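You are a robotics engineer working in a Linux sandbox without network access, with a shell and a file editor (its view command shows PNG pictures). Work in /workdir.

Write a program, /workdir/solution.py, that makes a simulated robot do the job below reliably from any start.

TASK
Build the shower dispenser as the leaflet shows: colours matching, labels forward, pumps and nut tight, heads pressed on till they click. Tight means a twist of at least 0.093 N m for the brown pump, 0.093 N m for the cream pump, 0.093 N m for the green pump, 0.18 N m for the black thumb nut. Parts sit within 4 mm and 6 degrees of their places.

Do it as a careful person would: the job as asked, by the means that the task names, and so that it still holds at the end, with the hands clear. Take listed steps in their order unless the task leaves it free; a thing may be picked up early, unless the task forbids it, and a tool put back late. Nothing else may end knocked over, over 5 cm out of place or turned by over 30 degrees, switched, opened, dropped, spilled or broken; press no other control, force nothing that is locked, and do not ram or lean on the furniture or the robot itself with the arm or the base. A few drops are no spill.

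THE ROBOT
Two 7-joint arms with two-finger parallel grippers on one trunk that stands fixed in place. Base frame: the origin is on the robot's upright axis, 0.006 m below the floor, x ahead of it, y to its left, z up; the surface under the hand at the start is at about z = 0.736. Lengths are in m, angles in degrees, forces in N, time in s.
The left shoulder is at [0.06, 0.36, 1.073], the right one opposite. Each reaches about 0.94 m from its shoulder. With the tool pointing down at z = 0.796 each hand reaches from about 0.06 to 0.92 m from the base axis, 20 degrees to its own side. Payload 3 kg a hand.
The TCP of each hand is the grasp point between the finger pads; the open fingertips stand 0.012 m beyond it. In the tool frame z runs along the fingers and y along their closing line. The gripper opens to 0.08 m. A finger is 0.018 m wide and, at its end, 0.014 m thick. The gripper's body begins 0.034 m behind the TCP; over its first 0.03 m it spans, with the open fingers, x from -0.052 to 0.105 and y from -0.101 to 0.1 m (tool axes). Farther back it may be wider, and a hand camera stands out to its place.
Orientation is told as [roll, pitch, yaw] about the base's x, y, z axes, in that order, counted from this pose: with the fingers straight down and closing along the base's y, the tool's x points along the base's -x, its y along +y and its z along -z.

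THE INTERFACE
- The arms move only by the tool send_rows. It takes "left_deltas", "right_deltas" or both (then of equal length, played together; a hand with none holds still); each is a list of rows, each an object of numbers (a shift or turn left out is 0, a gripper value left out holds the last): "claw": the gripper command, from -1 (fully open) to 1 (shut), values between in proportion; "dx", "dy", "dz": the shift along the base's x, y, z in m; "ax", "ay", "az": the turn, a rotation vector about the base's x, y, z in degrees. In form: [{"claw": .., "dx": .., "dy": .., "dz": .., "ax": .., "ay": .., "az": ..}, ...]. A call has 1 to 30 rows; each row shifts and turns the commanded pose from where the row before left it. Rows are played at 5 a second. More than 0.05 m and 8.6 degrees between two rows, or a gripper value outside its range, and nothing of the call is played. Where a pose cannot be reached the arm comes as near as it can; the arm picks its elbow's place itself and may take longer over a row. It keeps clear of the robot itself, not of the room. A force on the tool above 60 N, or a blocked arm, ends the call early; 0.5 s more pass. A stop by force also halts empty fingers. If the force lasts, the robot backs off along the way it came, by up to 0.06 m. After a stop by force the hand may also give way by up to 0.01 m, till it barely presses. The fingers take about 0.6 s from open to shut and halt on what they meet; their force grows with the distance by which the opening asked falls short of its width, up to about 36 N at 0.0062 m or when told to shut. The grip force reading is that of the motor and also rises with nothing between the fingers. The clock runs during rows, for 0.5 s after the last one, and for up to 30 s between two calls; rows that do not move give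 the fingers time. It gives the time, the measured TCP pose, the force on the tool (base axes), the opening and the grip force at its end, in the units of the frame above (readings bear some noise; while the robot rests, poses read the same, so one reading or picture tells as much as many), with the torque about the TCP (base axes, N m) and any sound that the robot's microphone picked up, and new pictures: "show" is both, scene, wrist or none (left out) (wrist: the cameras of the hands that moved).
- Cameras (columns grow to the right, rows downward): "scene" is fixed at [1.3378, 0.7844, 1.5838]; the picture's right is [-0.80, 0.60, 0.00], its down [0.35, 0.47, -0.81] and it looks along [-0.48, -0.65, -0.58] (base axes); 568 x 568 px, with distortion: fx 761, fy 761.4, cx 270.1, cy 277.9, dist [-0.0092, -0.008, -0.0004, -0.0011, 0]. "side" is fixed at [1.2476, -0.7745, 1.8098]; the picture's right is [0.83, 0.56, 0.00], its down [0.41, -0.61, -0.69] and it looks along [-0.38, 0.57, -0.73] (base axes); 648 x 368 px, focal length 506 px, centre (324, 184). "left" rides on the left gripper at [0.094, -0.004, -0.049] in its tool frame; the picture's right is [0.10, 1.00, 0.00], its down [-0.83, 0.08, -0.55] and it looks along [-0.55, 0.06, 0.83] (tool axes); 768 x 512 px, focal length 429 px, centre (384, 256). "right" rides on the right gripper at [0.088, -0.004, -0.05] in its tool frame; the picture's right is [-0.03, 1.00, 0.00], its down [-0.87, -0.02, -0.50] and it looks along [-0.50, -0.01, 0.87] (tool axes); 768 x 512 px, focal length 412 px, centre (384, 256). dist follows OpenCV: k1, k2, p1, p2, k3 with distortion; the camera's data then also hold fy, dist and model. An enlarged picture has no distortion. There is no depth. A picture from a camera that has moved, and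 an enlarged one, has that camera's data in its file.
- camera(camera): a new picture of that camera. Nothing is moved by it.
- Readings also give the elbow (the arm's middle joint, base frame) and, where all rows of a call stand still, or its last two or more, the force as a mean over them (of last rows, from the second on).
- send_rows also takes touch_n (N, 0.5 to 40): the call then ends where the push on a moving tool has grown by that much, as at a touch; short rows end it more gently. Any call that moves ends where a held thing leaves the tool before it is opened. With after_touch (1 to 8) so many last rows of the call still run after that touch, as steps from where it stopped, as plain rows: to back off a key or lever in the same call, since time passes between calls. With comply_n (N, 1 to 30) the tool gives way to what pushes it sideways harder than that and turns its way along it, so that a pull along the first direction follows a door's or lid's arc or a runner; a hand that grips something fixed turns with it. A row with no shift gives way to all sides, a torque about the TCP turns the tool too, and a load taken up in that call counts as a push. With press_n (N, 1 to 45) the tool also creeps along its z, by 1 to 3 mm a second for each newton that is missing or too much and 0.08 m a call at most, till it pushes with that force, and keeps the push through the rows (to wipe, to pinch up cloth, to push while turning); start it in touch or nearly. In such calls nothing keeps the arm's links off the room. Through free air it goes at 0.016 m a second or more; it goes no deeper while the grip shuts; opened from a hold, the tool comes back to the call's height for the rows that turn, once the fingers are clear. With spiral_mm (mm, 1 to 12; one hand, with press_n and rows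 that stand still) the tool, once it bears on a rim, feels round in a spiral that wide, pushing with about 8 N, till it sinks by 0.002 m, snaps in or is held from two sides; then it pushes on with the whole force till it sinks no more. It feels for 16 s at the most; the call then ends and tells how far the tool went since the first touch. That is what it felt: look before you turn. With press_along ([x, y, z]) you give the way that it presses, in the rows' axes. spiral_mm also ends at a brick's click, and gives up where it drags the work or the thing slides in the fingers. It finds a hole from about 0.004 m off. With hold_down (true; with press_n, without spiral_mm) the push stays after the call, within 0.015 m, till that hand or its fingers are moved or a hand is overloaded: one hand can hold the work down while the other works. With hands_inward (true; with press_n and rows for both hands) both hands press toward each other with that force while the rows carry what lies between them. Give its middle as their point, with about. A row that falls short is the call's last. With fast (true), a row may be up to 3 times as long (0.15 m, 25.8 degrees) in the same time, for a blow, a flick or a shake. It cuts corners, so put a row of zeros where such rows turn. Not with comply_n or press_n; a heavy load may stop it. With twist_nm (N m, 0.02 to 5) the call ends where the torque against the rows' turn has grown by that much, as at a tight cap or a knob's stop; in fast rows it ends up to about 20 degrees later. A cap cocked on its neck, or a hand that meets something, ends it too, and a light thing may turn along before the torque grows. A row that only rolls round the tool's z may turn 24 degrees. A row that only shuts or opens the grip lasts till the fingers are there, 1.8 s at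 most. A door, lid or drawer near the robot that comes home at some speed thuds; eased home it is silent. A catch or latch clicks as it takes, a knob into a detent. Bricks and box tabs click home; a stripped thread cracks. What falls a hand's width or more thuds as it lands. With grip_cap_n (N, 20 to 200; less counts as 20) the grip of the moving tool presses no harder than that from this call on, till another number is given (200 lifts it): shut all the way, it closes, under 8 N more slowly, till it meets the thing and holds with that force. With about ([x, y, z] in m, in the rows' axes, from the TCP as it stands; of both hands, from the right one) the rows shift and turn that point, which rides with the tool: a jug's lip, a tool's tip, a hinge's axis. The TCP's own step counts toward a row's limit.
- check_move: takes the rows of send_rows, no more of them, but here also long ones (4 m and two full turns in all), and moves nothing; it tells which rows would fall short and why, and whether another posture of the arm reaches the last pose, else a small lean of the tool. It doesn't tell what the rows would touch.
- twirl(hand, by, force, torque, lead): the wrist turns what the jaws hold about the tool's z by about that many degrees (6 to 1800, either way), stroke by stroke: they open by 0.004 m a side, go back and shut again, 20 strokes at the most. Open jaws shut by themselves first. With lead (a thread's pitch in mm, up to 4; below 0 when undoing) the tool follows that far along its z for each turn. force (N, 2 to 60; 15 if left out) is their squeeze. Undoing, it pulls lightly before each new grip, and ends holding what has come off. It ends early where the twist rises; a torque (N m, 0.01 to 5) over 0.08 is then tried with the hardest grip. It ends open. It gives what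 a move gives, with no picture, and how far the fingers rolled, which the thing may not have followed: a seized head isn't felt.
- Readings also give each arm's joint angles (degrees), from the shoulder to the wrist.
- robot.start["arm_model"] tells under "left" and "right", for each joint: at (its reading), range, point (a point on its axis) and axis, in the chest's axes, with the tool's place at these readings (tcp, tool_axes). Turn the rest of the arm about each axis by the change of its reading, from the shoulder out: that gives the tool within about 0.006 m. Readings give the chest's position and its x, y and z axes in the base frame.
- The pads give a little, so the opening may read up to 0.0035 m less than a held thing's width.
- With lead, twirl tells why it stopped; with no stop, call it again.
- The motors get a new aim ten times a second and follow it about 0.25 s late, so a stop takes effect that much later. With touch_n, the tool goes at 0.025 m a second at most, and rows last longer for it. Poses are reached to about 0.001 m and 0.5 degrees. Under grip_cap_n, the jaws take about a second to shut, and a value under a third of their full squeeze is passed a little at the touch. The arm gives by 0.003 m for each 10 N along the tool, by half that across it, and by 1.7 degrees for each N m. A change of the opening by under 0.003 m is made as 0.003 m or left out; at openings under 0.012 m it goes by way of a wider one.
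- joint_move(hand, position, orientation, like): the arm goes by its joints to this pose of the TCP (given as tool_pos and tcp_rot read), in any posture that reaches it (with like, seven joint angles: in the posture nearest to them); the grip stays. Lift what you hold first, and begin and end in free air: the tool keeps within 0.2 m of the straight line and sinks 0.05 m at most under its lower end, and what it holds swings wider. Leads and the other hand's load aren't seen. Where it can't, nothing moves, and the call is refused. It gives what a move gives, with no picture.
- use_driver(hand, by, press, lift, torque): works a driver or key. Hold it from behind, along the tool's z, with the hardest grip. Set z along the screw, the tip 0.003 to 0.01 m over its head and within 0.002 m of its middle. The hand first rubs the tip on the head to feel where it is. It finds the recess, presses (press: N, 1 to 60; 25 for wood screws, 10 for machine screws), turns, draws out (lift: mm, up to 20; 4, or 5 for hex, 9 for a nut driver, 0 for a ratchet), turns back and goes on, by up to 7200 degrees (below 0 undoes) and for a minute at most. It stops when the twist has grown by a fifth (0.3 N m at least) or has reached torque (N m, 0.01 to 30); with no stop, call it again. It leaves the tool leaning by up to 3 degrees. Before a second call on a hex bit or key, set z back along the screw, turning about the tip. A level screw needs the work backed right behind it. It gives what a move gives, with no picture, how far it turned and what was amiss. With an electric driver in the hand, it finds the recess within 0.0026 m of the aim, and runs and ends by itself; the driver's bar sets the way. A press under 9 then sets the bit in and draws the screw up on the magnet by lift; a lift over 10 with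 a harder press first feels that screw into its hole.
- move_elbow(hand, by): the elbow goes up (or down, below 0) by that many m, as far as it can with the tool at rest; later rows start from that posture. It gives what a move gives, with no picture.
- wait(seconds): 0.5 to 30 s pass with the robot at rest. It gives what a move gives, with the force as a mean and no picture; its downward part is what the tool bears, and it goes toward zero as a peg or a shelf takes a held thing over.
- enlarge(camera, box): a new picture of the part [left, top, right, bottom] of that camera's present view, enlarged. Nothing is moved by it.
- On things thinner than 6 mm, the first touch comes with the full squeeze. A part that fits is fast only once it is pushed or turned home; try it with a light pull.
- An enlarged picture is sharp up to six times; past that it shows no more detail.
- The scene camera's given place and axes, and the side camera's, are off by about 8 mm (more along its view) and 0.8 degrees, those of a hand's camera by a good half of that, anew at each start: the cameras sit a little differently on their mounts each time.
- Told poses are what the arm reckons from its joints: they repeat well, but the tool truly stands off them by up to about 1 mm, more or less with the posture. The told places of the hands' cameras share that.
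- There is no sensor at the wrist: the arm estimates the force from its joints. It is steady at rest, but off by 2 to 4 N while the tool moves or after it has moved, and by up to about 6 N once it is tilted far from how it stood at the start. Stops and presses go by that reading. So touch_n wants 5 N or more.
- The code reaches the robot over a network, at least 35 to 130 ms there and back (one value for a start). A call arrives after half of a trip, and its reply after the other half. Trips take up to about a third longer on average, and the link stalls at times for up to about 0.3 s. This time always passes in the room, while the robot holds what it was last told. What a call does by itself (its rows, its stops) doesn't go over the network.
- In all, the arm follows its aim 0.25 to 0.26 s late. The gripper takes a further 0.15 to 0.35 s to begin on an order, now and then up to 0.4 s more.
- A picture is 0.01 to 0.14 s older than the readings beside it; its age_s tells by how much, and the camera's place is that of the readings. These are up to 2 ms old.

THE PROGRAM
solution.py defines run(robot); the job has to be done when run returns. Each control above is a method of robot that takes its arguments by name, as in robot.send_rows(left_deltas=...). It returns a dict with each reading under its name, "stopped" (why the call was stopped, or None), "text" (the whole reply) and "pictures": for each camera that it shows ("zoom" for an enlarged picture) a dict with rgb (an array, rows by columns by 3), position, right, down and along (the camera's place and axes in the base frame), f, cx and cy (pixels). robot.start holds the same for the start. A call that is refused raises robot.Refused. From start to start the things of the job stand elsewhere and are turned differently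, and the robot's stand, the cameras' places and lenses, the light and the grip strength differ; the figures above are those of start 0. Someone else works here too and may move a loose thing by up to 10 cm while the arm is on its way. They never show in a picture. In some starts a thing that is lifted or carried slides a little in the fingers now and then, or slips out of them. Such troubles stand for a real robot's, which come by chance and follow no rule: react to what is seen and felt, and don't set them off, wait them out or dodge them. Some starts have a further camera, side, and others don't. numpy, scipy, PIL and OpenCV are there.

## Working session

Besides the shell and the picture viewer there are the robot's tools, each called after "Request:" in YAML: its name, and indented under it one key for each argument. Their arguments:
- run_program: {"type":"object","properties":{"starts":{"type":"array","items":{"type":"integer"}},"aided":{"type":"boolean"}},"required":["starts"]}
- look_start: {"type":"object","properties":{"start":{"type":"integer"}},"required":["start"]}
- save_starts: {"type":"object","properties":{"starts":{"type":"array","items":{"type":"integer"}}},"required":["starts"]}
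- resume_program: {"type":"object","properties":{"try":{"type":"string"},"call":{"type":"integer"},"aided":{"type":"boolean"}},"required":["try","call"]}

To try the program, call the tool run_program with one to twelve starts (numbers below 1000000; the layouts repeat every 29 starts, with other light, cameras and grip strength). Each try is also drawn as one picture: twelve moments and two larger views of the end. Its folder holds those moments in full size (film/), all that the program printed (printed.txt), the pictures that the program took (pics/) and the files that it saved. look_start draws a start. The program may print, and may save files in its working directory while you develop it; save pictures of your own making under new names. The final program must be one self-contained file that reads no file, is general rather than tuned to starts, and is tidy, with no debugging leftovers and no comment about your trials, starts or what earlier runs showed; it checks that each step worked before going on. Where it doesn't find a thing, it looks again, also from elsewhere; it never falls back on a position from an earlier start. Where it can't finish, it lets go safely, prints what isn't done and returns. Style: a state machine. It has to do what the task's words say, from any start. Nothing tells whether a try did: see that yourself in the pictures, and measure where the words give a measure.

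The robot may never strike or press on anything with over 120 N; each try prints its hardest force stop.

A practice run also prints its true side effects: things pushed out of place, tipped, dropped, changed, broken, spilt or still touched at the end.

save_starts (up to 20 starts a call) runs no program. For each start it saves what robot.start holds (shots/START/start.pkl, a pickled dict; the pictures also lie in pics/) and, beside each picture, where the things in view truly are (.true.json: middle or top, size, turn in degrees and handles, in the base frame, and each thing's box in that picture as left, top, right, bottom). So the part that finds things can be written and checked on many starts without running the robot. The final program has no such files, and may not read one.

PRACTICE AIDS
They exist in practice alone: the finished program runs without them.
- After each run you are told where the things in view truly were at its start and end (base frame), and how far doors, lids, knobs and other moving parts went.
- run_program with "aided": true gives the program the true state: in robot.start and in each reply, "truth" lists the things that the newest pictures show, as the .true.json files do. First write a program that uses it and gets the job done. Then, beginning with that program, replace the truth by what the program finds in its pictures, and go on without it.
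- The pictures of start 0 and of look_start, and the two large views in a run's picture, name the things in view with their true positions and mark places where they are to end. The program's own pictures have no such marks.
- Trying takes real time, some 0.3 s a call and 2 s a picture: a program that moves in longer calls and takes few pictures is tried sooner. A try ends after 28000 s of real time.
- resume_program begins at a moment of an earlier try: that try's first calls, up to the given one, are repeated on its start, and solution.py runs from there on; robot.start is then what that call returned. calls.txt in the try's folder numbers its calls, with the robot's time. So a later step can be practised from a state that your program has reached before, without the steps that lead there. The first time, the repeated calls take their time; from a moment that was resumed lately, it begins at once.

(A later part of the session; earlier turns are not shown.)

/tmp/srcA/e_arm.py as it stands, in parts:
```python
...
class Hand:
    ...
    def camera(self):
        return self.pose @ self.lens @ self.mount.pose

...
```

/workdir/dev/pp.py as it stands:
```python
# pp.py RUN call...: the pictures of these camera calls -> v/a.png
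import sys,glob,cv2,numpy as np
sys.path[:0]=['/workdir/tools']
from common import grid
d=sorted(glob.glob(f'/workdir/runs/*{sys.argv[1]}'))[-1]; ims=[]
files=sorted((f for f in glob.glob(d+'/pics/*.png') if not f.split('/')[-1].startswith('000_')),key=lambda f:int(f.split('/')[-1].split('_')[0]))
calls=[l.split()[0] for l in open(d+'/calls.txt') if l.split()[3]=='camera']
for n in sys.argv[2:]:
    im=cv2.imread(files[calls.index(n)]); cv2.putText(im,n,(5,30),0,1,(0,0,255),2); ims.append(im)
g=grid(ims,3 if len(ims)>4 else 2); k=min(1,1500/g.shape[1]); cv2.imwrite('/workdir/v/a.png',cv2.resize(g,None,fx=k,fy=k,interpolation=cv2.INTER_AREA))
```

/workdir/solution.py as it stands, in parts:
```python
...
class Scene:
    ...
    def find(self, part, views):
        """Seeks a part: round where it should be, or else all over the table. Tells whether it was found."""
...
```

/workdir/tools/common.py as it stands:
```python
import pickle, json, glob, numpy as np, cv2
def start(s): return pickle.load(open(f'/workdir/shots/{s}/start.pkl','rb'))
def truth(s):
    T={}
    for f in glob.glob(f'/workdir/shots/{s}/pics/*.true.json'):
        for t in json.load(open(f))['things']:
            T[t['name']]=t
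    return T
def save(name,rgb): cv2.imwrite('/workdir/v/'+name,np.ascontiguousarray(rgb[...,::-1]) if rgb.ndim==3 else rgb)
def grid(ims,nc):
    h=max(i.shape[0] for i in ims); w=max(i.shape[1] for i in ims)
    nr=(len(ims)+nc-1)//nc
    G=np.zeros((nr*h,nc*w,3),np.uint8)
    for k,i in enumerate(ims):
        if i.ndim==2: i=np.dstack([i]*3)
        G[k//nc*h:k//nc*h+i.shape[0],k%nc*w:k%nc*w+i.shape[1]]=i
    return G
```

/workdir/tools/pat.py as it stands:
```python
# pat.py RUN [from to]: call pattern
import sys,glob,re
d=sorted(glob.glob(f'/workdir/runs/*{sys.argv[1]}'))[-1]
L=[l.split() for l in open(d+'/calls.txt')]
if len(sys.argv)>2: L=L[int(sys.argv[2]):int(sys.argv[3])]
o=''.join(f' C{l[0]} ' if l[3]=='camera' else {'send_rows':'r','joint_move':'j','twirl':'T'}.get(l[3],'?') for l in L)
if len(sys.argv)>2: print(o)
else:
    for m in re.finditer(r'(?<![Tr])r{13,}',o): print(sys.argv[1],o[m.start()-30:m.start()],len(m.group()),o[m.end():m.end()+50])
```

View /workdir/v/c1.png

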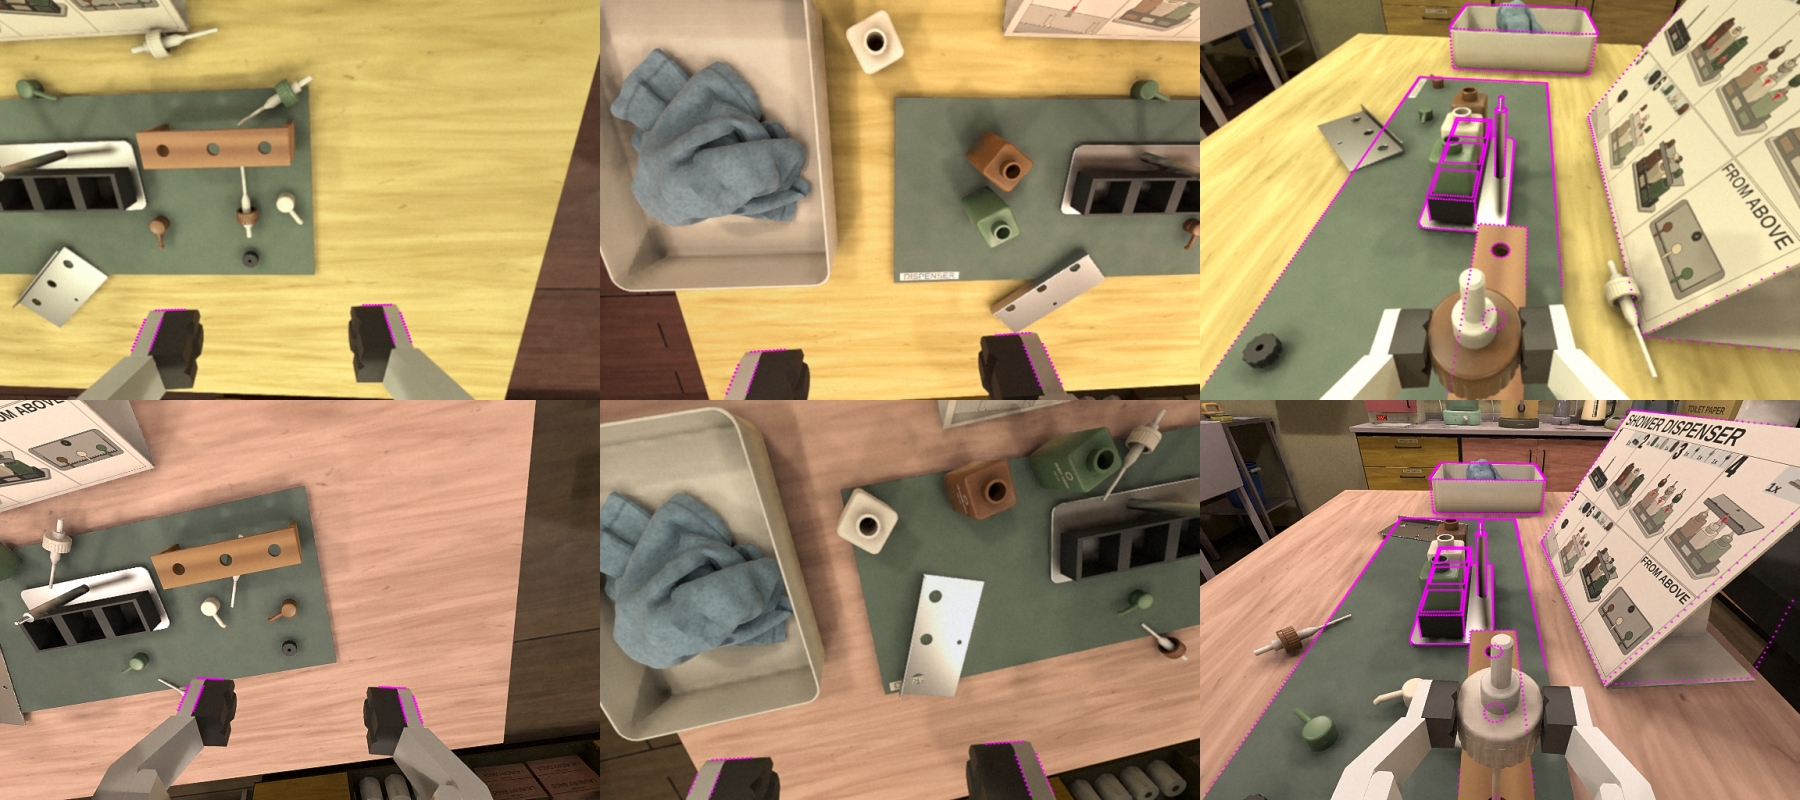

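Request:
run_program:
  starts: [5008,5009,5010,5011,5012,5013,5014,5015]

```text
start 5008: the program ran to its end; ended at 2060 s after 858 calls; force stops 0; side effects: none; picture: runs/063_start5008/film.png
truly, at the start (base frame, m): brown dispenser bottle middle [0.519, -0.374, 0.748], turned 21.0 degrees; cream dispenser bottle middle [0.677, -0.518, 0.752], turned -46.0 degrees; green dispenser bottle middle [0.58, -0.207, 0.78], turned -147.0 degrees; lock plate middle [0.796, -0.402, 0.742], turned -65.0 degrees; brown pump middle [0.769, 0.16, 0.748], turned -54.0 degrees; cream pump middle [0.56, 0.081, 0.739], turned -81.0 degrees; green pump middle [0.562, 0.124, 0.741], turned -154.0 degrees; black thumb nut middle [0.835, 0.154, 0.742], turned 56.0 degrees; brown pump head middle [0.772, -0.006, 0.744], turned -160.0 degrees; cream pump head middle [0.844, -0.002, 0.744], turned -29.0 degrees; green pump head middle [0.69, 0.045, 0.744], turned 70.0 degrees; shower dispenser leaflet middle [0.431, -0.127, 0.851], turned 89.0 degrees; dispenser holder middle [0.689, -0.129, 0.794], turned 89.0 degrees; dispenser work board middle [0.719, -0.129, 0.765], turned 89.0 degrees
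truly, at the end (base frame, m): brown dispenser bottle middle [0.699, -0.191, 0.788], turned 89.0 degrees; cream dispenser bottle middle [0.699, -0.13, 0.788], turned 89.0 degrees; green dispenser bottle middle [0.7, -0.068, 0.788], turned 88.0 degrees; lock plate middle [0.682, -0.13, 0.847], turned 89.0 degrees; brown pump middle [0.699, -0.191, 0.811], turned -41.0 degrees; cream pump middle [0.699, -0.13, 0.811], turned -102.0 degrees; green pump middle [0.7, -0.068, 0.811], turned -82.0 degrees; black thumb nut middle [0.653, -0.129, 0.849], turned -129.0 degrees; brown pump head middle [0.712, -0.191, 0.865], turned 89.0 degrees; cream pump head middle [0.713, -0.13, 0.865], turned 90.0 degrees; green pump head middle [0.713, -0.069, 0.865], turned 88.0 degrees
Trouble: the fingers did not get the green head
The dispenser is built.

start 5009: the program ran to its end; ended at 2661 s after 1104 calls; force stops 0; side effects: shower set head0 on the floor; picture: runs/063_start5009/film.png
truly, at the start (base frame, m): brown dispenser bottle middle [0.572, -0.379, 0.781], turned 133.0 degrees; cream dispenser bottle middle [0.63, -0.571, 0.77], turned 77.0 degrees; green dispenser bottle middle [0.598, -0.308, 0.781], turned -144.0 degrees; lock plate middle [0.793, -0.417, 0.741], turned 97.0 degrees; brown pump middle [0.753, 0.056, 0.747], turned -38.0 degrees; cream pump middle [0.57, 0.025, 0.739], turned -177.0 degrees; green pump middle [0.603, 0.103, 0.739], turned 176.0 degrees; black thumb nut middle [0.855, -0.027, 0.74], turned -38.0 degrees; brown pump head middle [0.798, 0.142, 0.742], turned 21.0 degrees; cream pump head middle [0.568, -0.214, 0.742], turned -62.0 degrees; green pump head middle [0.84, -0.108, 0.742], turned 51.0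 degrees; shower dispenser leaflet middle [0.421, -0.129, 0.863], turned 77.0 degrees; dispenser holder middle [0.678, -0.173, 0.796], turned 77.0 degrees; dispenser work board middle [0.709, -0.18, 0.765], turned 77.0 degrees
truly, at the end (base frame, m): brown dispenser bottle middle [0.676, -0.239, 0.789], turned 76.0 degrees; cream dispenser bottle middle [0.691, -0.177, 0.789], turned 77.0 degrees; green dispenser bottle middle [0.705, -0.112, 0.789], turned 75.0 degrees; lock plate middle [0.671, -0.171, 0.852], turned 77.0 degrees; brown pump middle [0.676, -0.239, 0.813], turned -21.0 degrees; cream pump middle [0.691, -0.177, 0.813], turned -45.0 degrees; green pump middle [0.705, -0.112, 0.813], turned 44.0 degrees; black thumb nut middle [0.642, -0.165, 0.854], turned -142.0 degrees; brown pump head middle [0.129, 1.013, 0.003], turned 123.0 degrees; cream pump head middle [0.704, -0.18, 0.871], turned 77.0 degrees; green pump head middle [0.719, -0.116, 0.871], turned 77.0 degrees
Trouble: the fingers did not get the brown pump
Trouble: the fingers did not get the cream pump
Trouble: the brown head was not found
Trouble: the brown head was not found
Trouble: the brown head was not found
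Not done: brown head

start 5010: the program ran to its end; ended at 1890 s after 821 calls; force stops 0; side effects: none; picture: runs/063_start5010/film.png
truly, at the start (base frame, m): brown dispenser bottle middle [0.48, -0.304, 0.746], turned 160.0 degrees; cream dispenser bottle middle [0.596, -0.395, 0.778], turned -149.0 degrees; green dispenser bottle middle [0.646, -0.248, 0.778], turned 111.0 degrees; lock plate middle [0.722, -0.385, 0.74], turned 149.0 degrees; brown pump middle [0.774, 0.114, 0.747], turned -64.0 degrees; cream pump middle [0.565, -0.11, 0.747], turned -124.0 degrees; green pump middle [0.652, 0.246, 0.747], turned -160.0 degrees; black thumb nut middle [0.912, 0.16, 0.731], turned 23.0 degrees; brown pump head middle [0.586, -0.051, 0.741], turned -127.0 degrees; cream pump head middle [0.719, 0.202, 0.741], turned 150.0 degrees; green pump head middle [0.786, 0.205, 0.741], turned 51.0 degrees; dispenser holder middle [0.686, -0.06, 0.792], turned 81.0 degrees; shower dispenser leaflet middle [0.423, -0.007, 0.865], turned 81.0 degrees; dispenser work board middle [0.716, -0.065, 0.762], turned 81.0 degrees
truly, at the end (base frame, m): brown dispenser bottle middle [0.689, -0.124, 0.785], turned 80.0 degrees; cream dispenser bottle middle [0.7, -0.064, 0.785], turned 79.0 degrees; green dispenser bottle middle [0.71, -0.003, 0.785], turned 80.0 degrees; lock plate middle [0.681, -0.06, 0.845], turned 80.0 degrees; brown pump middle [0.689, -0.124, 0.808], turned 11.0 degrees; cream pump middle [0.7, -0.064, 0.808], turned 59.0 degrees; green pump middle [0.71, -0.003, 0.808], turned 16.0 degrees; black thumb nut middle [0.653, -0.056, 0.847], turned -47.0 degrees; brown pump head middle [0.702, -0.127, 0.862], turned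 78.0 degrees; cream pump head middle [0.713, -0.065, 0.862], turned 82.0 degrees; green pump head middle [0.723, -0.006, 0.862], turned 78.0 degrees
The dispenser is built.

start 5011: the program ran to its end; ended at 1628 s after 745 calls; force stops 0; side effects: none; picture: runs/063_start5011/film.png
truly, at the start (base frame, m): brown dispenser bottle middle [0.749, 0.209, 0.792], turned -145.0 degrees; cream dispenser bottle middle [0.727, 0.425, 0.771], turned -98.0 degrees; green dispenser bottle middle [0.754, 0.3, 0.792], turned -172.0 degrees; lock plate middle [0.593, 0.222, 0.754], turned 156.0 degrees; brown pump middle [0.6, -0.052, 0.76], turned 100.0 degrees; cream pump middle [0.787, -0.049, 0.76], turned 81.0 degrees; green pump middle [0.676, -0.263, 0.76], turned 114.0 degrees; black thumb nut middle [0.516, -0.189, 0.754], turned -125.0 degrees; brown pump head middle [0.495, -0.086, 0.747], turned -20.0 degrees; cream pump head middle [0.541, -0.016, 0.755], turned 150.0 degrees; green pump head middle [0.632, -0.196, 0.755], turned 62.0 degrees; dispenser holder middle [0.705, 0.038, 0.806], turned -97.0 degrees; dispenser work board middle [0.676, 0.041, 0.777], turned -97.0 degrees
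truly, at the end (base frame, m): brown dispenser bottle middle [0.703, 0.1, 0.799], turned -99.0 degrees; cream dispenser bottle middle [0.695, 0.039, 0.799], turned -98.0 degrees; green dispenser bottle middle [0.687, -0.022, 0.799], turned -99.0 degrees; lock plate middle [0.713, 0.037, 0.859], turned -98.0 degrees; brown pump middle [0.703, 0.1, 0.822], turned 113.0 degrees; cream pump middle [0.695, 0.039, 0.822], turned -170.0 degrees; green pump middle [0.687, -0.022, 0.822], turned 125.0 degrees; black thumb nut middle [0.741, 0.033, 0.861], turned 93.0 degrees; brown pump head middle [0.69, 0.102, 0.877], turned -97.0 degrees; cream pump head middle [0.682, 0.041, 0.877], turned -98.0 degrees; green pump head middle [0.674, -0.02, 0.877], turned -98.0 degrees
Trouble: the green pump does not go into its place
The dispenser is built.

start 5012: the program ran to its end; ended at 1542 s after 706 calls; force stops 0; side effects: none; picture: runs/063_start5012/film.png
truly, at the start (base frame, m): brown dispenser bottle middle [0.727, -0.141, 0.789], turned 110.0 degrees; cream dispenser bottle middle [0.826, -0.279, 0.781], turned 2.0 degrees; green dispenser bottle middle [0.67, -0.094, 0.789], turned -124.0 degrees; lock plate middle [0.85, -0.121, 0.752], turned -161.0 degrees; brown pump middle [0.738, 0.261, 0.759], turned 79.0 degrees; cream pump middle [0.627, 0.004, 0.75], turned 7.0 degrees; green pump middle [0.542, 0.341, 0.759], turned -158.0 degrees; black thumb nut middle [0.761, 0.381, 0.751], turned -101.0 degrees; brown pump head middle [0.621, 0.084, 0.753], turned -104.0 degrees; cream pump head middle [0.687, 0.371, 0.753], turned -39.0 degrees; green pump head middle [0.829, 0.22, 0.753], turned -148.0 degrees; shower dispenser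 leaflet middle [0.465, 0.029, 0.862], turned 104.0 degrees; dispenser holder middle [0.717, 0.09, 0.803], turned 104.0 degrees; dispenser work board middle [0.746, 0.097, 0.774], turned 104.0 degrees
truly, at the end (base frame, m): brown dispenser bottle middle [0.743, 0.033, 0.797], turned 103.0 degrees; cream dispenser bottle middle [0.729, 0.092, 0.797], turned 103.0 degrees; green dispenser bottle middle [0.842, -0.01, 0.766], turned 80.0 degrees; lock plate middle [0.85, -0.121, 0.752], turned -161.0 degrees; brown pump middle [0.743, 0.033, 0.819], turned -4.0 degrees; cream pump middle [0.729, 0.092, 0.819], turned -63.0 degrees; green pump middle [0.839, -0.032, 0.766], turned 172.0 degrees; black thumb nut middle [0.761, 0.381, 0.751], turned -101.0 degrees; brown pump head middle [0.788, 0.325, 0.753], turned -60.0 degrees; cream pump head middle [0.687, 0.371, 0.753], turned -39.0 degrees; green pump head middle [0.829, 0.22, 0.753], turned -148.0 degrees
Trouble: the green pump was not found
Trouble: the green pump was not found
Trouble: the green pump was not found
Trouble: the green pump was not found
Not done: steel plate, green pump, black nut, brown head, cream head, green head

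start 5013: the program ran to its end; ended at 1624 s after 736 calls; force stops 0; side effects: none; picture: runs/063_start5013/film.png
truly, at the start (base frame, m): brown dispenser bottle middle [0.876, 0.22, 0.762], turned -109.0 degrees; cream dispenser bottle middle [0.697, 0.321, 0.795], turned 149.0 degrees; green dispenser bottle middle [0.752, 0.142, 0.795], turned -72.0 degrees; lock plate middle [0.584, 0.147, 0.756], turned 17.0 degrees; brown pump middle [0.644, -0.286, 0.763], turned -77.0 degrees; cream pump middle [0.818, -0.055, 0.754], turned 138.0 degrees; green pump middle [0.689, -0.26, 0.763], turned 99.0 degrees; black thumb nut middle [0.551, -0.284, 0.755], turned 71.0 degrees; brown pump head middle [0.581, -0.048, 0.757], turned -100.0 degrees; cream pump head middle [0.646, -0.211, 0.757], turned -104.0 degrees; green pump head middle [0.534, -0.117, 0.757], turned -73.0 degrees; dispenser work board middle [0.664, -0.028, 0.779], turned -88.0 degrees; dispenser holder middle [0.695, -0.027, 0.809], turned -88.0 degrees
truly, at the end (base frame, m): brown dispenser bottle middle [0.682, 0.036, 0.803], turned -89.0 degrees; cream dispenser bottle middle [0.684, -0.028, 0.803], turned -90.0 degrees; green dispenser bottle middle [0.685, -0.091, 0.803], turned -88.0 degrees; lock plate middle [0.703, -0.028, 0.864], turned -88.0 degrees; brown pump middle [0.682, 0.036, 0.826], turned -44.0 degrees; cream pump middle [0.684, -0.028, 0.826], turned -48.0 degrees; green pump middle [0.685, -0.091, 0.827], turned -130.0 degrees; black thumb nut middle [0.733, -0.026, 0.867], turned 14.0 degrees; brown pump head middle [0.668, 0.036, 0.883], turned -88.0 degrees; cream pump head middle [0.67, -0.028, 0.883], turned -88.0 degrees;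 green pump head middle [0.671, -0.091, 0.883], turned -88.0 degrees
Trouble: the fingers did not get the cream pump
Trouble: the fingers did not get the cream pump
The dispenser is built.

start 5014: the program ran to its end; ended at 1660 s after 795 calls; force stops 0; side effects: none; picture: runs/063_start5014/film.png
truly, at the start (base frame, m): brown dispenser bottle middle [0.501, -0.549, 0.775], turned 131.0 degrees; cream dispenser bottle middle [0.387, -0.653, 0.767], turned 26.0 degrees; green dispenser bottle middle [0.549, -0.371, 0.775], turned 19.0 degrees; lock plate middle [0.85, -0.444, 0.735], turned 14.0 degrees; brown pump middle [0.793, -0.236, 0.745], turned 49.0 degrees; cream pump middle [0.577, -0.287, 0.745], turned 90.0 degrees; green pump middle [0.64, -0.023, 0.745], turned 28.0 degrees; black thumb nut middle [0.911, -0.195, 0.729], turned 125.0 degrees; brown pump head middle [0.599, -0.075, 0.731], turned -15.0 degrees; cream pump head middle [0.784, -0.074, 0.739], turned 118.0 degrees; green pump head middle [0.615, -0.123, 0.739], turned 135.0 degrees; shower dispenser leaflet middle [0.383, -0.332, 0.847], turned 72.0 degrees; dispenser holder middle [0.656, -0.329, 0.789], turned 75.0 degrees; dispenser work board middle [0.685, -0.337, 0.76], turned 75.0 degrees
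truly, at the end (base frame, m): brown dispenser bottle middle [0.651, -0.391, 0.783], turned 75.0 degrees; cream dispenser bottle middle [0.667, -0.331, 0.783], turned 74.0 degrees; green dispenser bottle middle [0.683, -0.273, 0.783], turned 75.0 degrees; lock plate middle [0.65, -0.327, 0.842], turned 75.0 degrees; brown pump middle [0.651, -0.391, 0.806], turned 14.0 degrees; cream pump middle [0.667, -0.331, 0.806], turned -143.0 degrees; green pump middle [0.683, -0.273, 0.806], turned -77.0 degrees; black thumb nut middle [0.622, -0.32, 0.844], turned -93.0 degrees; brown pump head middle [0.664, -0.395, 0.859], turned 75.0 degrees; cream pump head middle [0.68, -0.335, 0.859], turned 75.0 degrees; green pump head middle [0.695, -0.276, 0.859], turned 75.0 degrees
Trouble: the brown pump does not go into its place
The dispenser is built.

start 5015: the program ran to its end; ended at 1561 s after 627 calls; force stops 0; side effects: none; picture: runs/063_start5015/film.png
truly, at the start (base frame, m): brown dispenser bottle middle [0.594, -0.247, 0.782], turned 109.0 degrees; cream dispenser bottle middle [0.694, -0.364, 0.782], turned -170.0 degrees; green dispenser bottle middle [0.66, -0.188, 0.782], turned -156.0 degrees; lock plate middle [0.849, -0.263, 0.742], turned 45.0 degrees; brown pump middle [0.512, 0.248, 0.739], turned -143.0 degrees; cream pump middle [0.545, -0.029, 0.739], turned -140.0 degrees; green pump middle [0.598, 0.288, 0.795], turned -7.0 degrees; black thumb nut middle [0.766, 0.298, 0.741], turned 108.0 degrees; brown pump head middle [0.777, 0.076, 0.743], turned 149.0 degrees; cream pump head middle [0.708, 0.231, 0.743], turned -105.0 degrees; green pump head middle [0.663, 0.164, 0.743], turned -124.0 degrees; shower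 dispenser leaflet middle [0.407, -0.077, 0.849], turned 93.0 degrees; dispenser holder middle [0.67, -0.023, 0.797], turned 94.0 degrees; dispenser work board middle [0.702, -0.021, 0.765], turned 94.0 degrees
truly, at the end (base frame, m): brown dispenser bottle middle [0.685, -0.089, 0.79], turned 93.0 degrees; cream dispenser bottle middle [0.682, -0.023, 0.79], turned 92.0 degrees; green dispenser bottle middle [0.679, 0.042, 0.79], turned 93.0 degrees; lock plate middle [0.662, -0.025, 0.852], turned 93.0 degrees; brown pump middle [0.685, -0.089, 0.814], turned -30.0 degrees; cream pump middle [0.682, -0.023, 0.814], turned 7.0 degrees; green pump middle [0.679, 0.042, 0.814], turned -91.0 degrees; black thumb nut middle [0.632, -0.026, 0.855], turned 176.0 degrees; brown pump head middle [0.699, -0.088, 0.871], turned 93.0 degrees; cream pump head middle [0.696, -0.023, 0.871], turned 93.0 degrees; green pump head middle [0.693, 0.043, 0.871], turned 93.0 degrees
The dispenser is built.
```

```bash
cd /workdir; python tools/pat.py 063_start5012 200 560; echo; python tools/pat.py 063_start5009 560 900
```

```text
jjj C204 rrrrj C210 jj C213 jj C216 j C218 rjjjr C224 rrrr C229 jjjjjjjjjjjjjjjjjjj C249 jjjj C254 jjjj C259 rrrrrrrrrrrrrjjjjr C278 rTrrrrrrrrrrrj C293 j C295 j C297 j C299 j C301 j C303 j C305 jj C308 j C310 jj C313 j C315 jjjjjj C322 j C324 jjjjj C330 jj C333 jjj C337 jj C340 jj C343 j C345 jjjjjj C352 jjjjjj C359 j C361 jjjjj C367 jj C370 j C372 j C374 jjj C378 jjjjj C384 j C386 j C388 jj C391 jjj C395 j C397 j C399 jj C402 jjjjjj C409 j C411 j C413 j C415 j C417 jjjj C422 j C424 jj C427 jjjj C432 j C434 jj C437 jj C440 jj C443 j C445 jj C448 jj C451 j C453 jj C456 j C458 jjjjj C464 jjj C468 jj C471 jj C474 j C476 j C478 j C480 jj C483 jjjjjj C490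 j C492 jj C495 j C497 j C499 jj C502 rjjjjjjr C511 rrrr C516 jjjjjjjj C525 rrrrj C531 jj C534 jjjjjr C541 rrrr C546 jjjjjjjjjjjjjj

j C562 j C564 j C566 rrrrjr C573 rTrrrrrrrrrrrj C588 j C590 j C592 j C594 rjr C598 rrrr C603 jjjjjjj C611 jjjj C616 jjjjjj C623 jjjj C628 rrrrj C634 j C636 j C638 j C640 jr C643 rrrr C648 jjjj C653 jjjjjj C660 jjjjjj C667 rrrrjr C674 rTTTTTrrrrrrrrrrrj C693 j C695 jj C698 jj C701 jr C704 rrrr C709 jjjjjjjjjj C720 j C722 jjjj C727 jjjj C732 rrrrrrj C740 j C742 jj C745 jjjj C750 rjr C754 rrrr C759 jjjjj C765 rrrrj C771 j C773 jj C776 jj C779 jj C782 j C784 jj C787 jjjj C792 j C794 jj C797 j C799 jjj C803 jj C806 j C808 j C810 j C812 jjjj C817 j C819 jj C822 jj C825 jjj C829 j C831 jj C834 jj C837 jj C840 jjjj C845 jjjj C850 j C852 j C854 jj C857 jj C860 j C862 jj C865 jj C868 j C870 j C872 j C874 jj C877 jjjj C882 jj C885 jj C888 j C890 jjjj C895 j C897 j C899 j
```

View /workdir/runs/063_start5012/film.png

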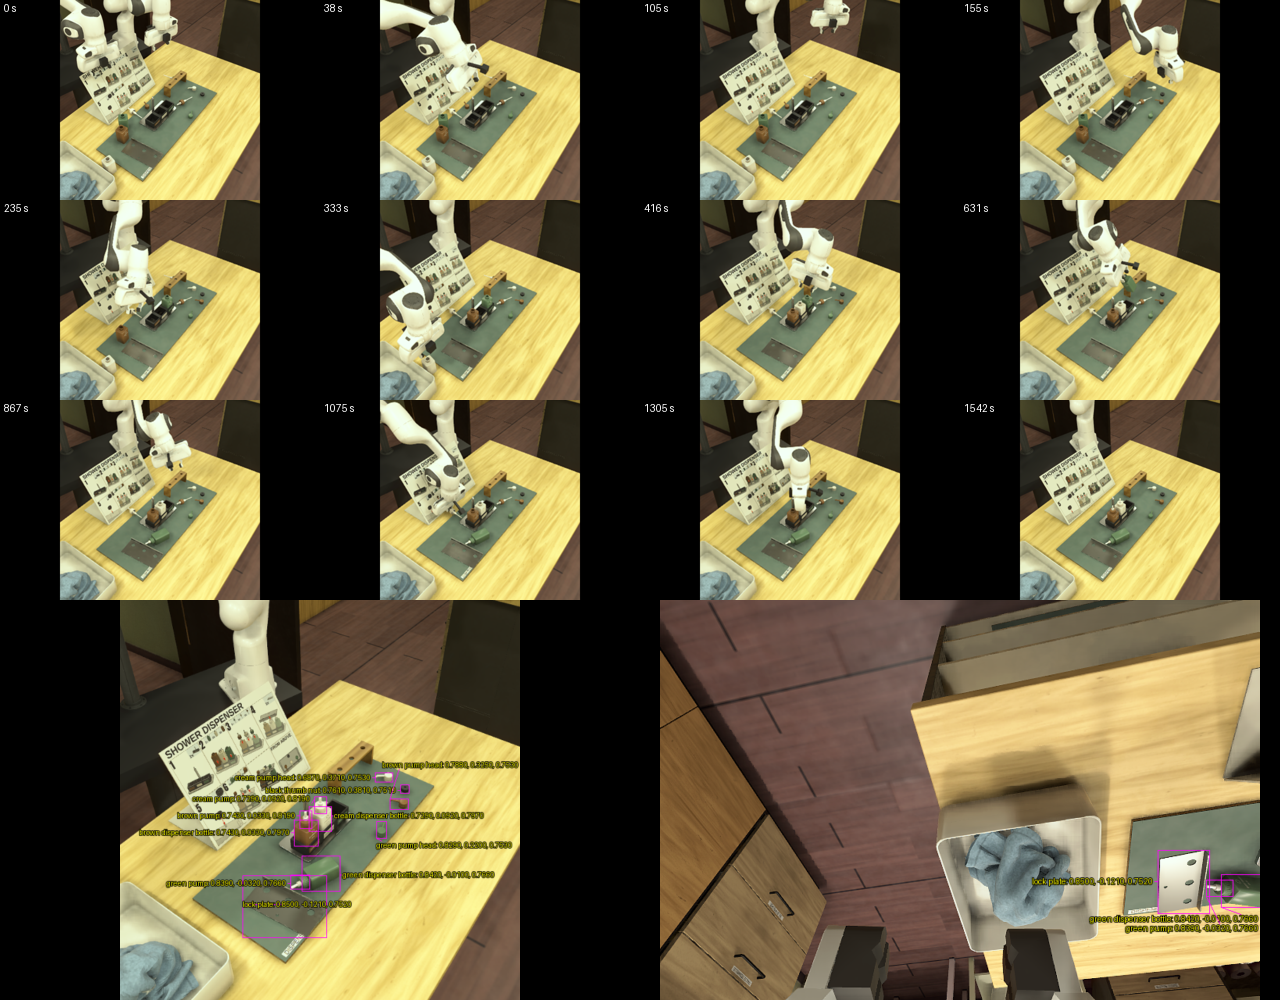

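View /workdir/runs/063_start5009/film.png

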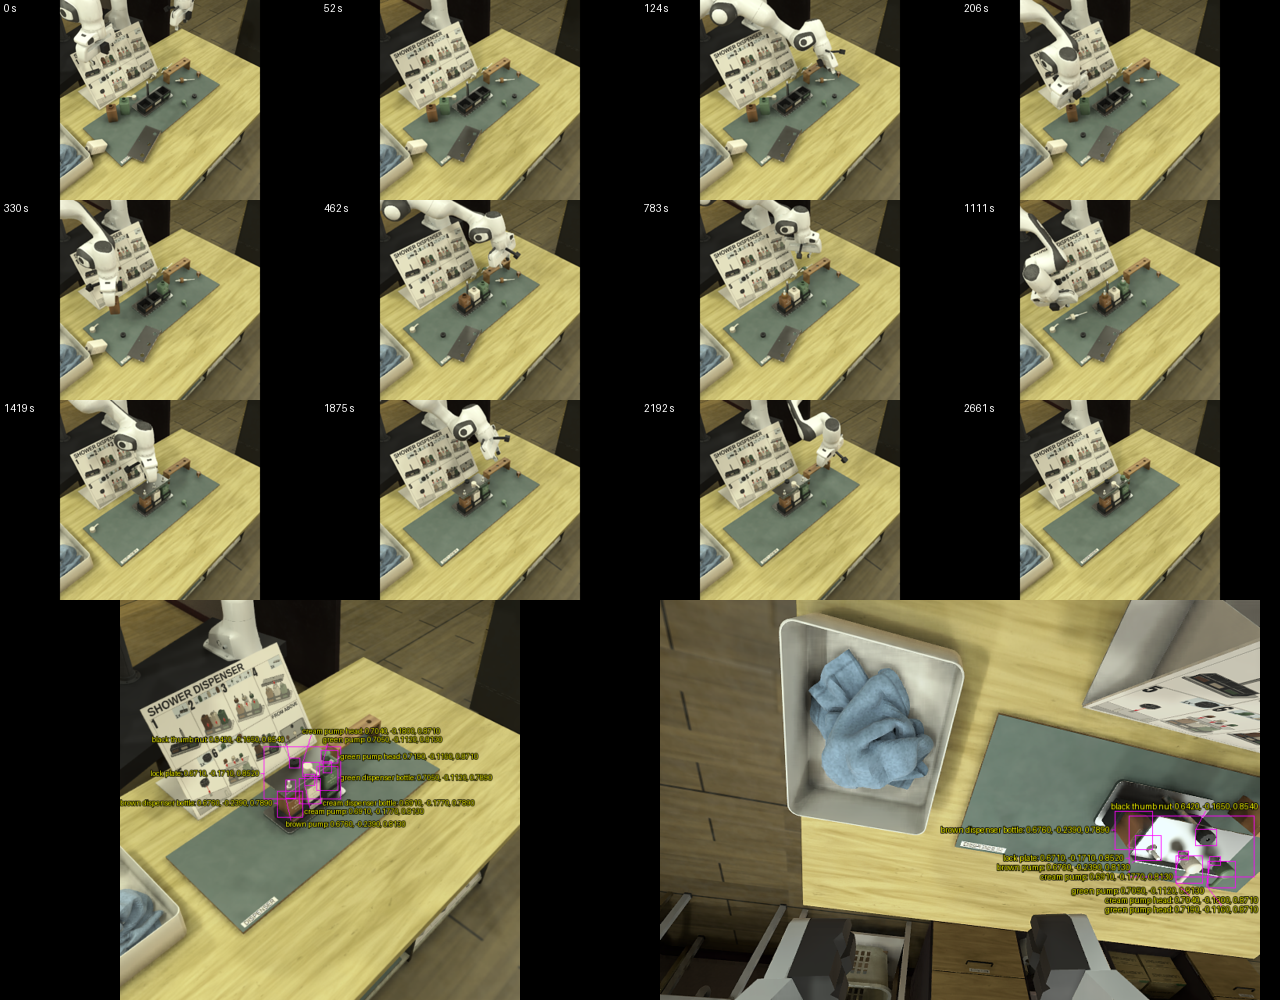

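Request:
save_starts:
  starts: [5009,5012]

```text
shots/5009: start.pkl, pics/000_scene.true.json, pics/000_right.true.json, pics/000_left.true.json, pics/000_side.true.json
shots/5012: start.pkl, pics/000_scene.true.json, pics/000_right.true.json, pics/000_left.true.json, pics/000_side.true.json
```

```bash
cd /workdir/dev; python pp.py 063_start5012 259 278 293 295 297 299 && cp ../v/a.png ../v/b1.png; python pp.py 063_start5009 742 745 750 754 759 765 771 773 776 && cp ../v/a.png ../v/b2.png; python -c "
import cv2,numpy as np
I=[cv2.imread(f'/workdir/v/b{k}.png') for k in (1,2)]; w=max(i.shape[1] for i in I)
cv2.imwrite('/workdir/v/a.png',np.vstack([np.pad(i,((0,0),(0,w-i.shape[1]),(0,0))) for i in I]))"; cd ..;  f(){ awk -v a=$2 -v b=$3 'NR>=a&&NR<=b{printf "%s:%.1f%s ",$1,$2-p,substr($4,1,1)} {p=$2} END{print "\n"}' runs/063_start$1/calls.txt; }; f 5012 259 296; f 5009 750 776; sed -n '278p;292p' runs/063_start5012/calls.txt
```

```text
259:0.1c 260:1.7s 261:6.3s 262:0.8s 263:0.8s 264:1.3s 265:0.8s 266:0.9s 267:1.2s 268:0.8s 269:0.9s 270:1.5s 271:1.4s 272:2.8s 273:1.6j 274:2.0j 275:1.9j 276:1.3j 277:1.5s 278:0.1c 279:2.9s 280:72.6t 281:2.7s 282:1.9s 283:1.0s 284:2.8s 285:1.2s 286:1.4s 287:1.0s 288:1.1s 289:1.2s 290:1.0s 291:2.6s 292:2.9j 293:0.1c 294:3.2j 295:0.1c 296:6.5j 

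750:0.0c 751:9.7s 752:2.2j 753:1.0s 754:0.1c 755:2.9s 756:1.5s 757:1.0s 758:2.6s 759:0.1c 760:2.0j 761:0.9j 762:1.0j 763:0.9j 764:1.0j 765:0.0c 766:2.0s 767:3.3s 768:1.4s 769:2.6s 770:1.5j 771:0.1c 772:4.2j 773:0.1c 774:6.5j 775:1.8j 776:0.1c 

278 520.9 s camera
292 617.2 s joint_move
```

View /workdir/v/a.png

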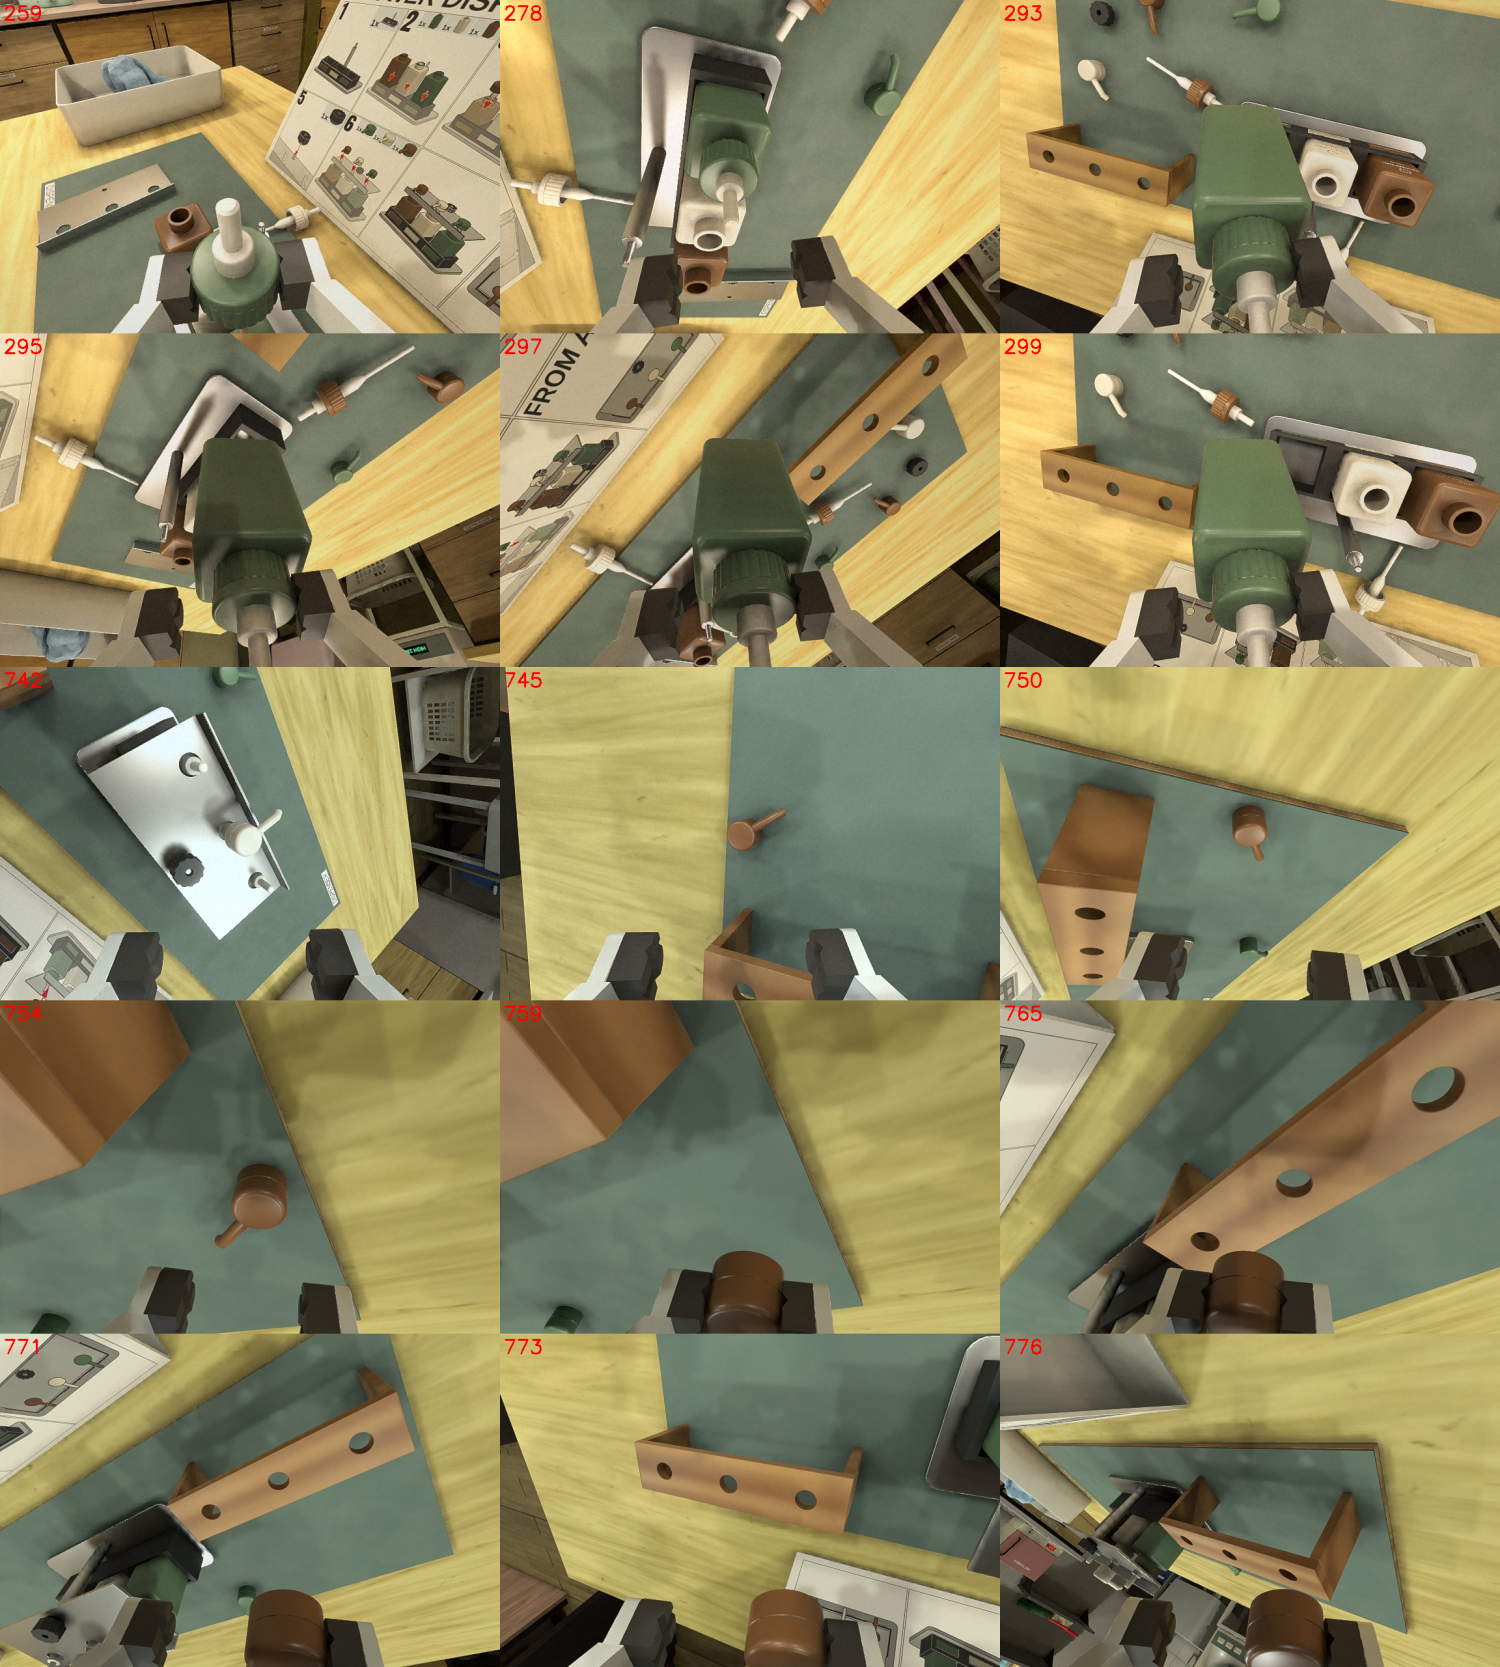

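```bash
cd /workdir; cat > dev/cl.py <<'EOF'
import numpy as np
def run(robot):
    s=robot.start
    H=min(('left','right'),key=lambda h:s[h+'_tool_pos'][2]); w0=s[H+'_gripper_width']
    def rep(tag,r): print(tag,np.round(r[H+'_tool_pos'],4),np.round(r[H+'_tcp_rot'],1),'F',r[H+'_ft_force'],'T',r[H+'_ft_torque'],'w',r[H+'_gripper_width'],'g',r[H+'_grip_force'],r['stopped'] or '', 'HEARD' in r['text'].upper() and r['text'][r['text'].find('heard'):][:30] or '')
    def go(n=1,w=None,o={},**k):
        row={a:b/n*(0.001 if a[0]=='d' else 1) for a,b in k.items()}
        if w is not None: row['claw']=1-2*w/0.08
        rep(f'{k} {w} {o}',robot.send_rows(**{H+'_deltas':[row or {'dx':0}]*n},**o))
    def jaws(w): go(2,w)
    def pic(): robot.camera(camera=H)
    def test(): go(3,dz=50); pic(); go(10,dz=-50,o=dict(touch_n=7))
    rep('start '+H,s)
EOF
cat > tools/cl.sh <<'EOF'
cd /workdir; cp dev/cl.py solution.py; echo "    $1" >> solution.py
EOF
cat > tools/cv.py <<'EOF'
import glob,sys,cv2,numpy as np,os
sys.path[:0]=['/workdir/tools']
rows=[]
for d in sorted(glob.glob('/workdir/runs/*'))[-int(sys.argv[1]):]:
    fs=sorted(f for f in glob.glob(d+'/pics/*.png') if ('left' in f or 'right' in f) and not f.split('/')[-1].startswith('000'))[-5:]
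    I=[cv2.resize(cv2.imread(f),(360,240),interpolation=cv2.INTER_AREA) for f in fs]; I+=[0*I[0]]*(5-len(I)); r=np.hstack(I); cv2.putText(r,d.split('/')[-1],(5,20),0,0.6,(0,0,255),2); rows.append(r)
cv2.imwrite('/workdir/v/a.png',np.vstack(rows))
EOF
sh tools/cl.sh "pic(); test(); jaws(0); jaws(w0); test(); go(4,dz=-4); go(2,dz=4); test()"
```

```text
(no output)
```

Request:
resume_program:
  try: "063_start5012"
  call: 290

```text
start 5012: the program ran to its end; ended at 633 s after 14 calls; force stops 0; side effects: none; picture: runs/065_start5012/film.png
truly, at the start (base frame, m): brown dispenser bottle middle [0.727, -0.141, 0.789], turned 110.0 degrees; cream dispenser bottle middle [0.826, -0.279, 0.781], turned 2.0 degrees; green dispenser bottle middle [0.67, -0.094, 0.789], turned -124.0 degrees; lock plate middle [0.85, -0.121, 0.752], turned -161.0 degrees; brown pump middle [0.738, 0.261, 0.759], turned 79.0 degrees; cream pump middle [0.627, 0.004, 0.75], turned 7.0 degrees; green pump middle [0.542, 0.341, 0.759], turned -158.0 degrees; black thumb nut middle [0.761, 0.381, 0.751], turned -101.0 degrees; brown pump head middle [0.621, 0.084, 0.753], turned -104.0 degrees; cream pump head middle [0.687, 0.371, 0.753], turned -39.0 degrees; green pump head middle [0.829, 0.22, 0.753], turned -148.0 degrees; shower dispenser leaflet middle [0.465, 0.029, 0.862], turned 104.0 degrees; dispenser holder middle [0.717, 0.09, 0.803], turned 104.0 degrees; dispenser work board middle [0.746, 0.097, 0.774], turned 104.0 degrees
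truly, at the end (base frame, m): brown dispenser bottle middle [0.742, 0.034, 0.797], turned 103.0 degrees; cream dispenser bottle middle [0.729, 0.092, 0.797], turned 103.0 degrees; green dispenser bottle middle [0.671, 0.14, 0.798], turned 101.0 degrees; lock plate middle [0.85, -0.121, 0.752], turned -161.0 degrees; brown pump middle [0.733, 0.263, 0.757], turned 163.0 degrees; cream pump middle [0.627, 0.004, 0.75], turned 7.0 degrees; green pump middle [0.654, 0.138, 0.783], turned -87.0 degrees; black thumb nut middle [0.761, 0.381, 0.751], turned -101.0 degrees; brown pump head middle [0.788, 0.325, 0.753], turned -60.0 degrees; cream pump head middle [0.687, 0.371, 0.753], turned -39.0 degrees; green pump head middle [0.829, 0.22, 0.753], turned -148.0 degrees; dispenser holder middle [0.718, 0.09, 0.803], turned 103.0 degrees; dispenser work board middle [0.746, 0.097, 0.774], turned 104.0 degrees; shower dispenser leaflet middle [0.465, 0.029, 0.862], turned 104.0 degrees
start left [0.7131 0.1519 0.8497] [ -0.5  -0.1 -69.6] F [-5.1, 1.3, 1.3] T [-0.12, -0.3, -0.13] w 0.0406 g 0.1  
{'dz': 50} None {} [0.7142 0.1523 0.8998] [ -0.5  -0.2 -69.5] F [-2.6, 0.6, -1.0] T [-0.3, -0.16, -0.12] w 0.0409 g 0.1  
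{'dz': -50} None {'touch_n': 7} [0.7135 0.1525 0.876 ] [ -0.5  -0.1 -69.5] F [-1.9, -0.5, -0.8] T [0.05, -0.14, -0.38] w 0.0412 g 2.0 stopped in row 6 (left hand): the force on the tool changed by as much as was asked; the commanded pose now lies on the row's line, as far along as the tool got 
{} 0 {} [0.7138 0.1525 0.8771] [ -0.5  -0.2 -69.5] F [-1.7, -0.4, -0.8] T [0.04, -0.15, -0.47] w 0.0394 g 46.8  
{} 0.0406 {} [0.7138 0.1525 0.8772] [ -0.5  -0.2 -69.5] F [-1.9, -0.5, -0.4] T [0.06, -0.14, -0.49] w 0.0406 g 0.3  
{'dz': 50} None {} [0.7139 0.1523 0.9268] [ -0.5  -0.2 -69.5] F [-1.0, 0.6, -1.8] T [-0.03, -0.05, 0.0] w 0.0406 g 0.1  
{'dz': -50} None {'touch_n': 7} [0.7146 0.1524 0.877 ] [ -0.5  -0.1 -69.5] F [-1.6, -0.1, 2.1] T [-0.02, -0.17, -0.01] w 0.0406 g 0.0  
{'dz': -4} None {} [0.7143 0.1525 0.8732] [ -0.5  -0.2 -69.5] F [-1.8, -0.3, 2.2] T [0.03, -0.21, -0.13] w 0.0406 g 0.2  
{'dz': 4} None {} [0.7143 0.1525 0.8772] [ -0.5  -0.1 -69.5] F [-1.3, 0.2, 0.9] T [0.03, 0.01, -0.14] w 0.0406 g 0.0  
{'dz': 50} None {} [0.7136 0.1523 0.9276] [ -0.5  -0.2 -69.5] F [0.3, 1.2, -0.2] T [-0.09, -0.09, -0.19] w 0.0406 g 0.0  
{'dz': -50} None {'touch_n': 7} [0.7144 0.1526 0.8769] [ -0.5  -0.1 -69.5] F [-0.4, 2.5, 2.7] T [-0.19, -0.04, -0.11] w 0.0406 g 0.0
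```

```bash
cd /workdir; python tools/cv.py 1
```

```text
(no output)
```

View /workdir/v/a.png

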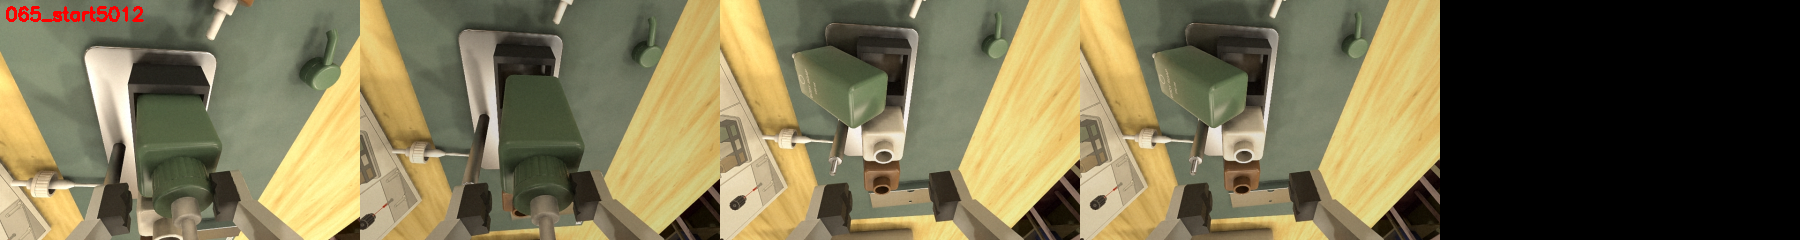

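```bash
cd /workdir; sh tools/cl.sh "pic(); jaws(0); jaws(w0); pic(); jaws(0); jaws(w0); pic()"
```

```text
(no output)
```

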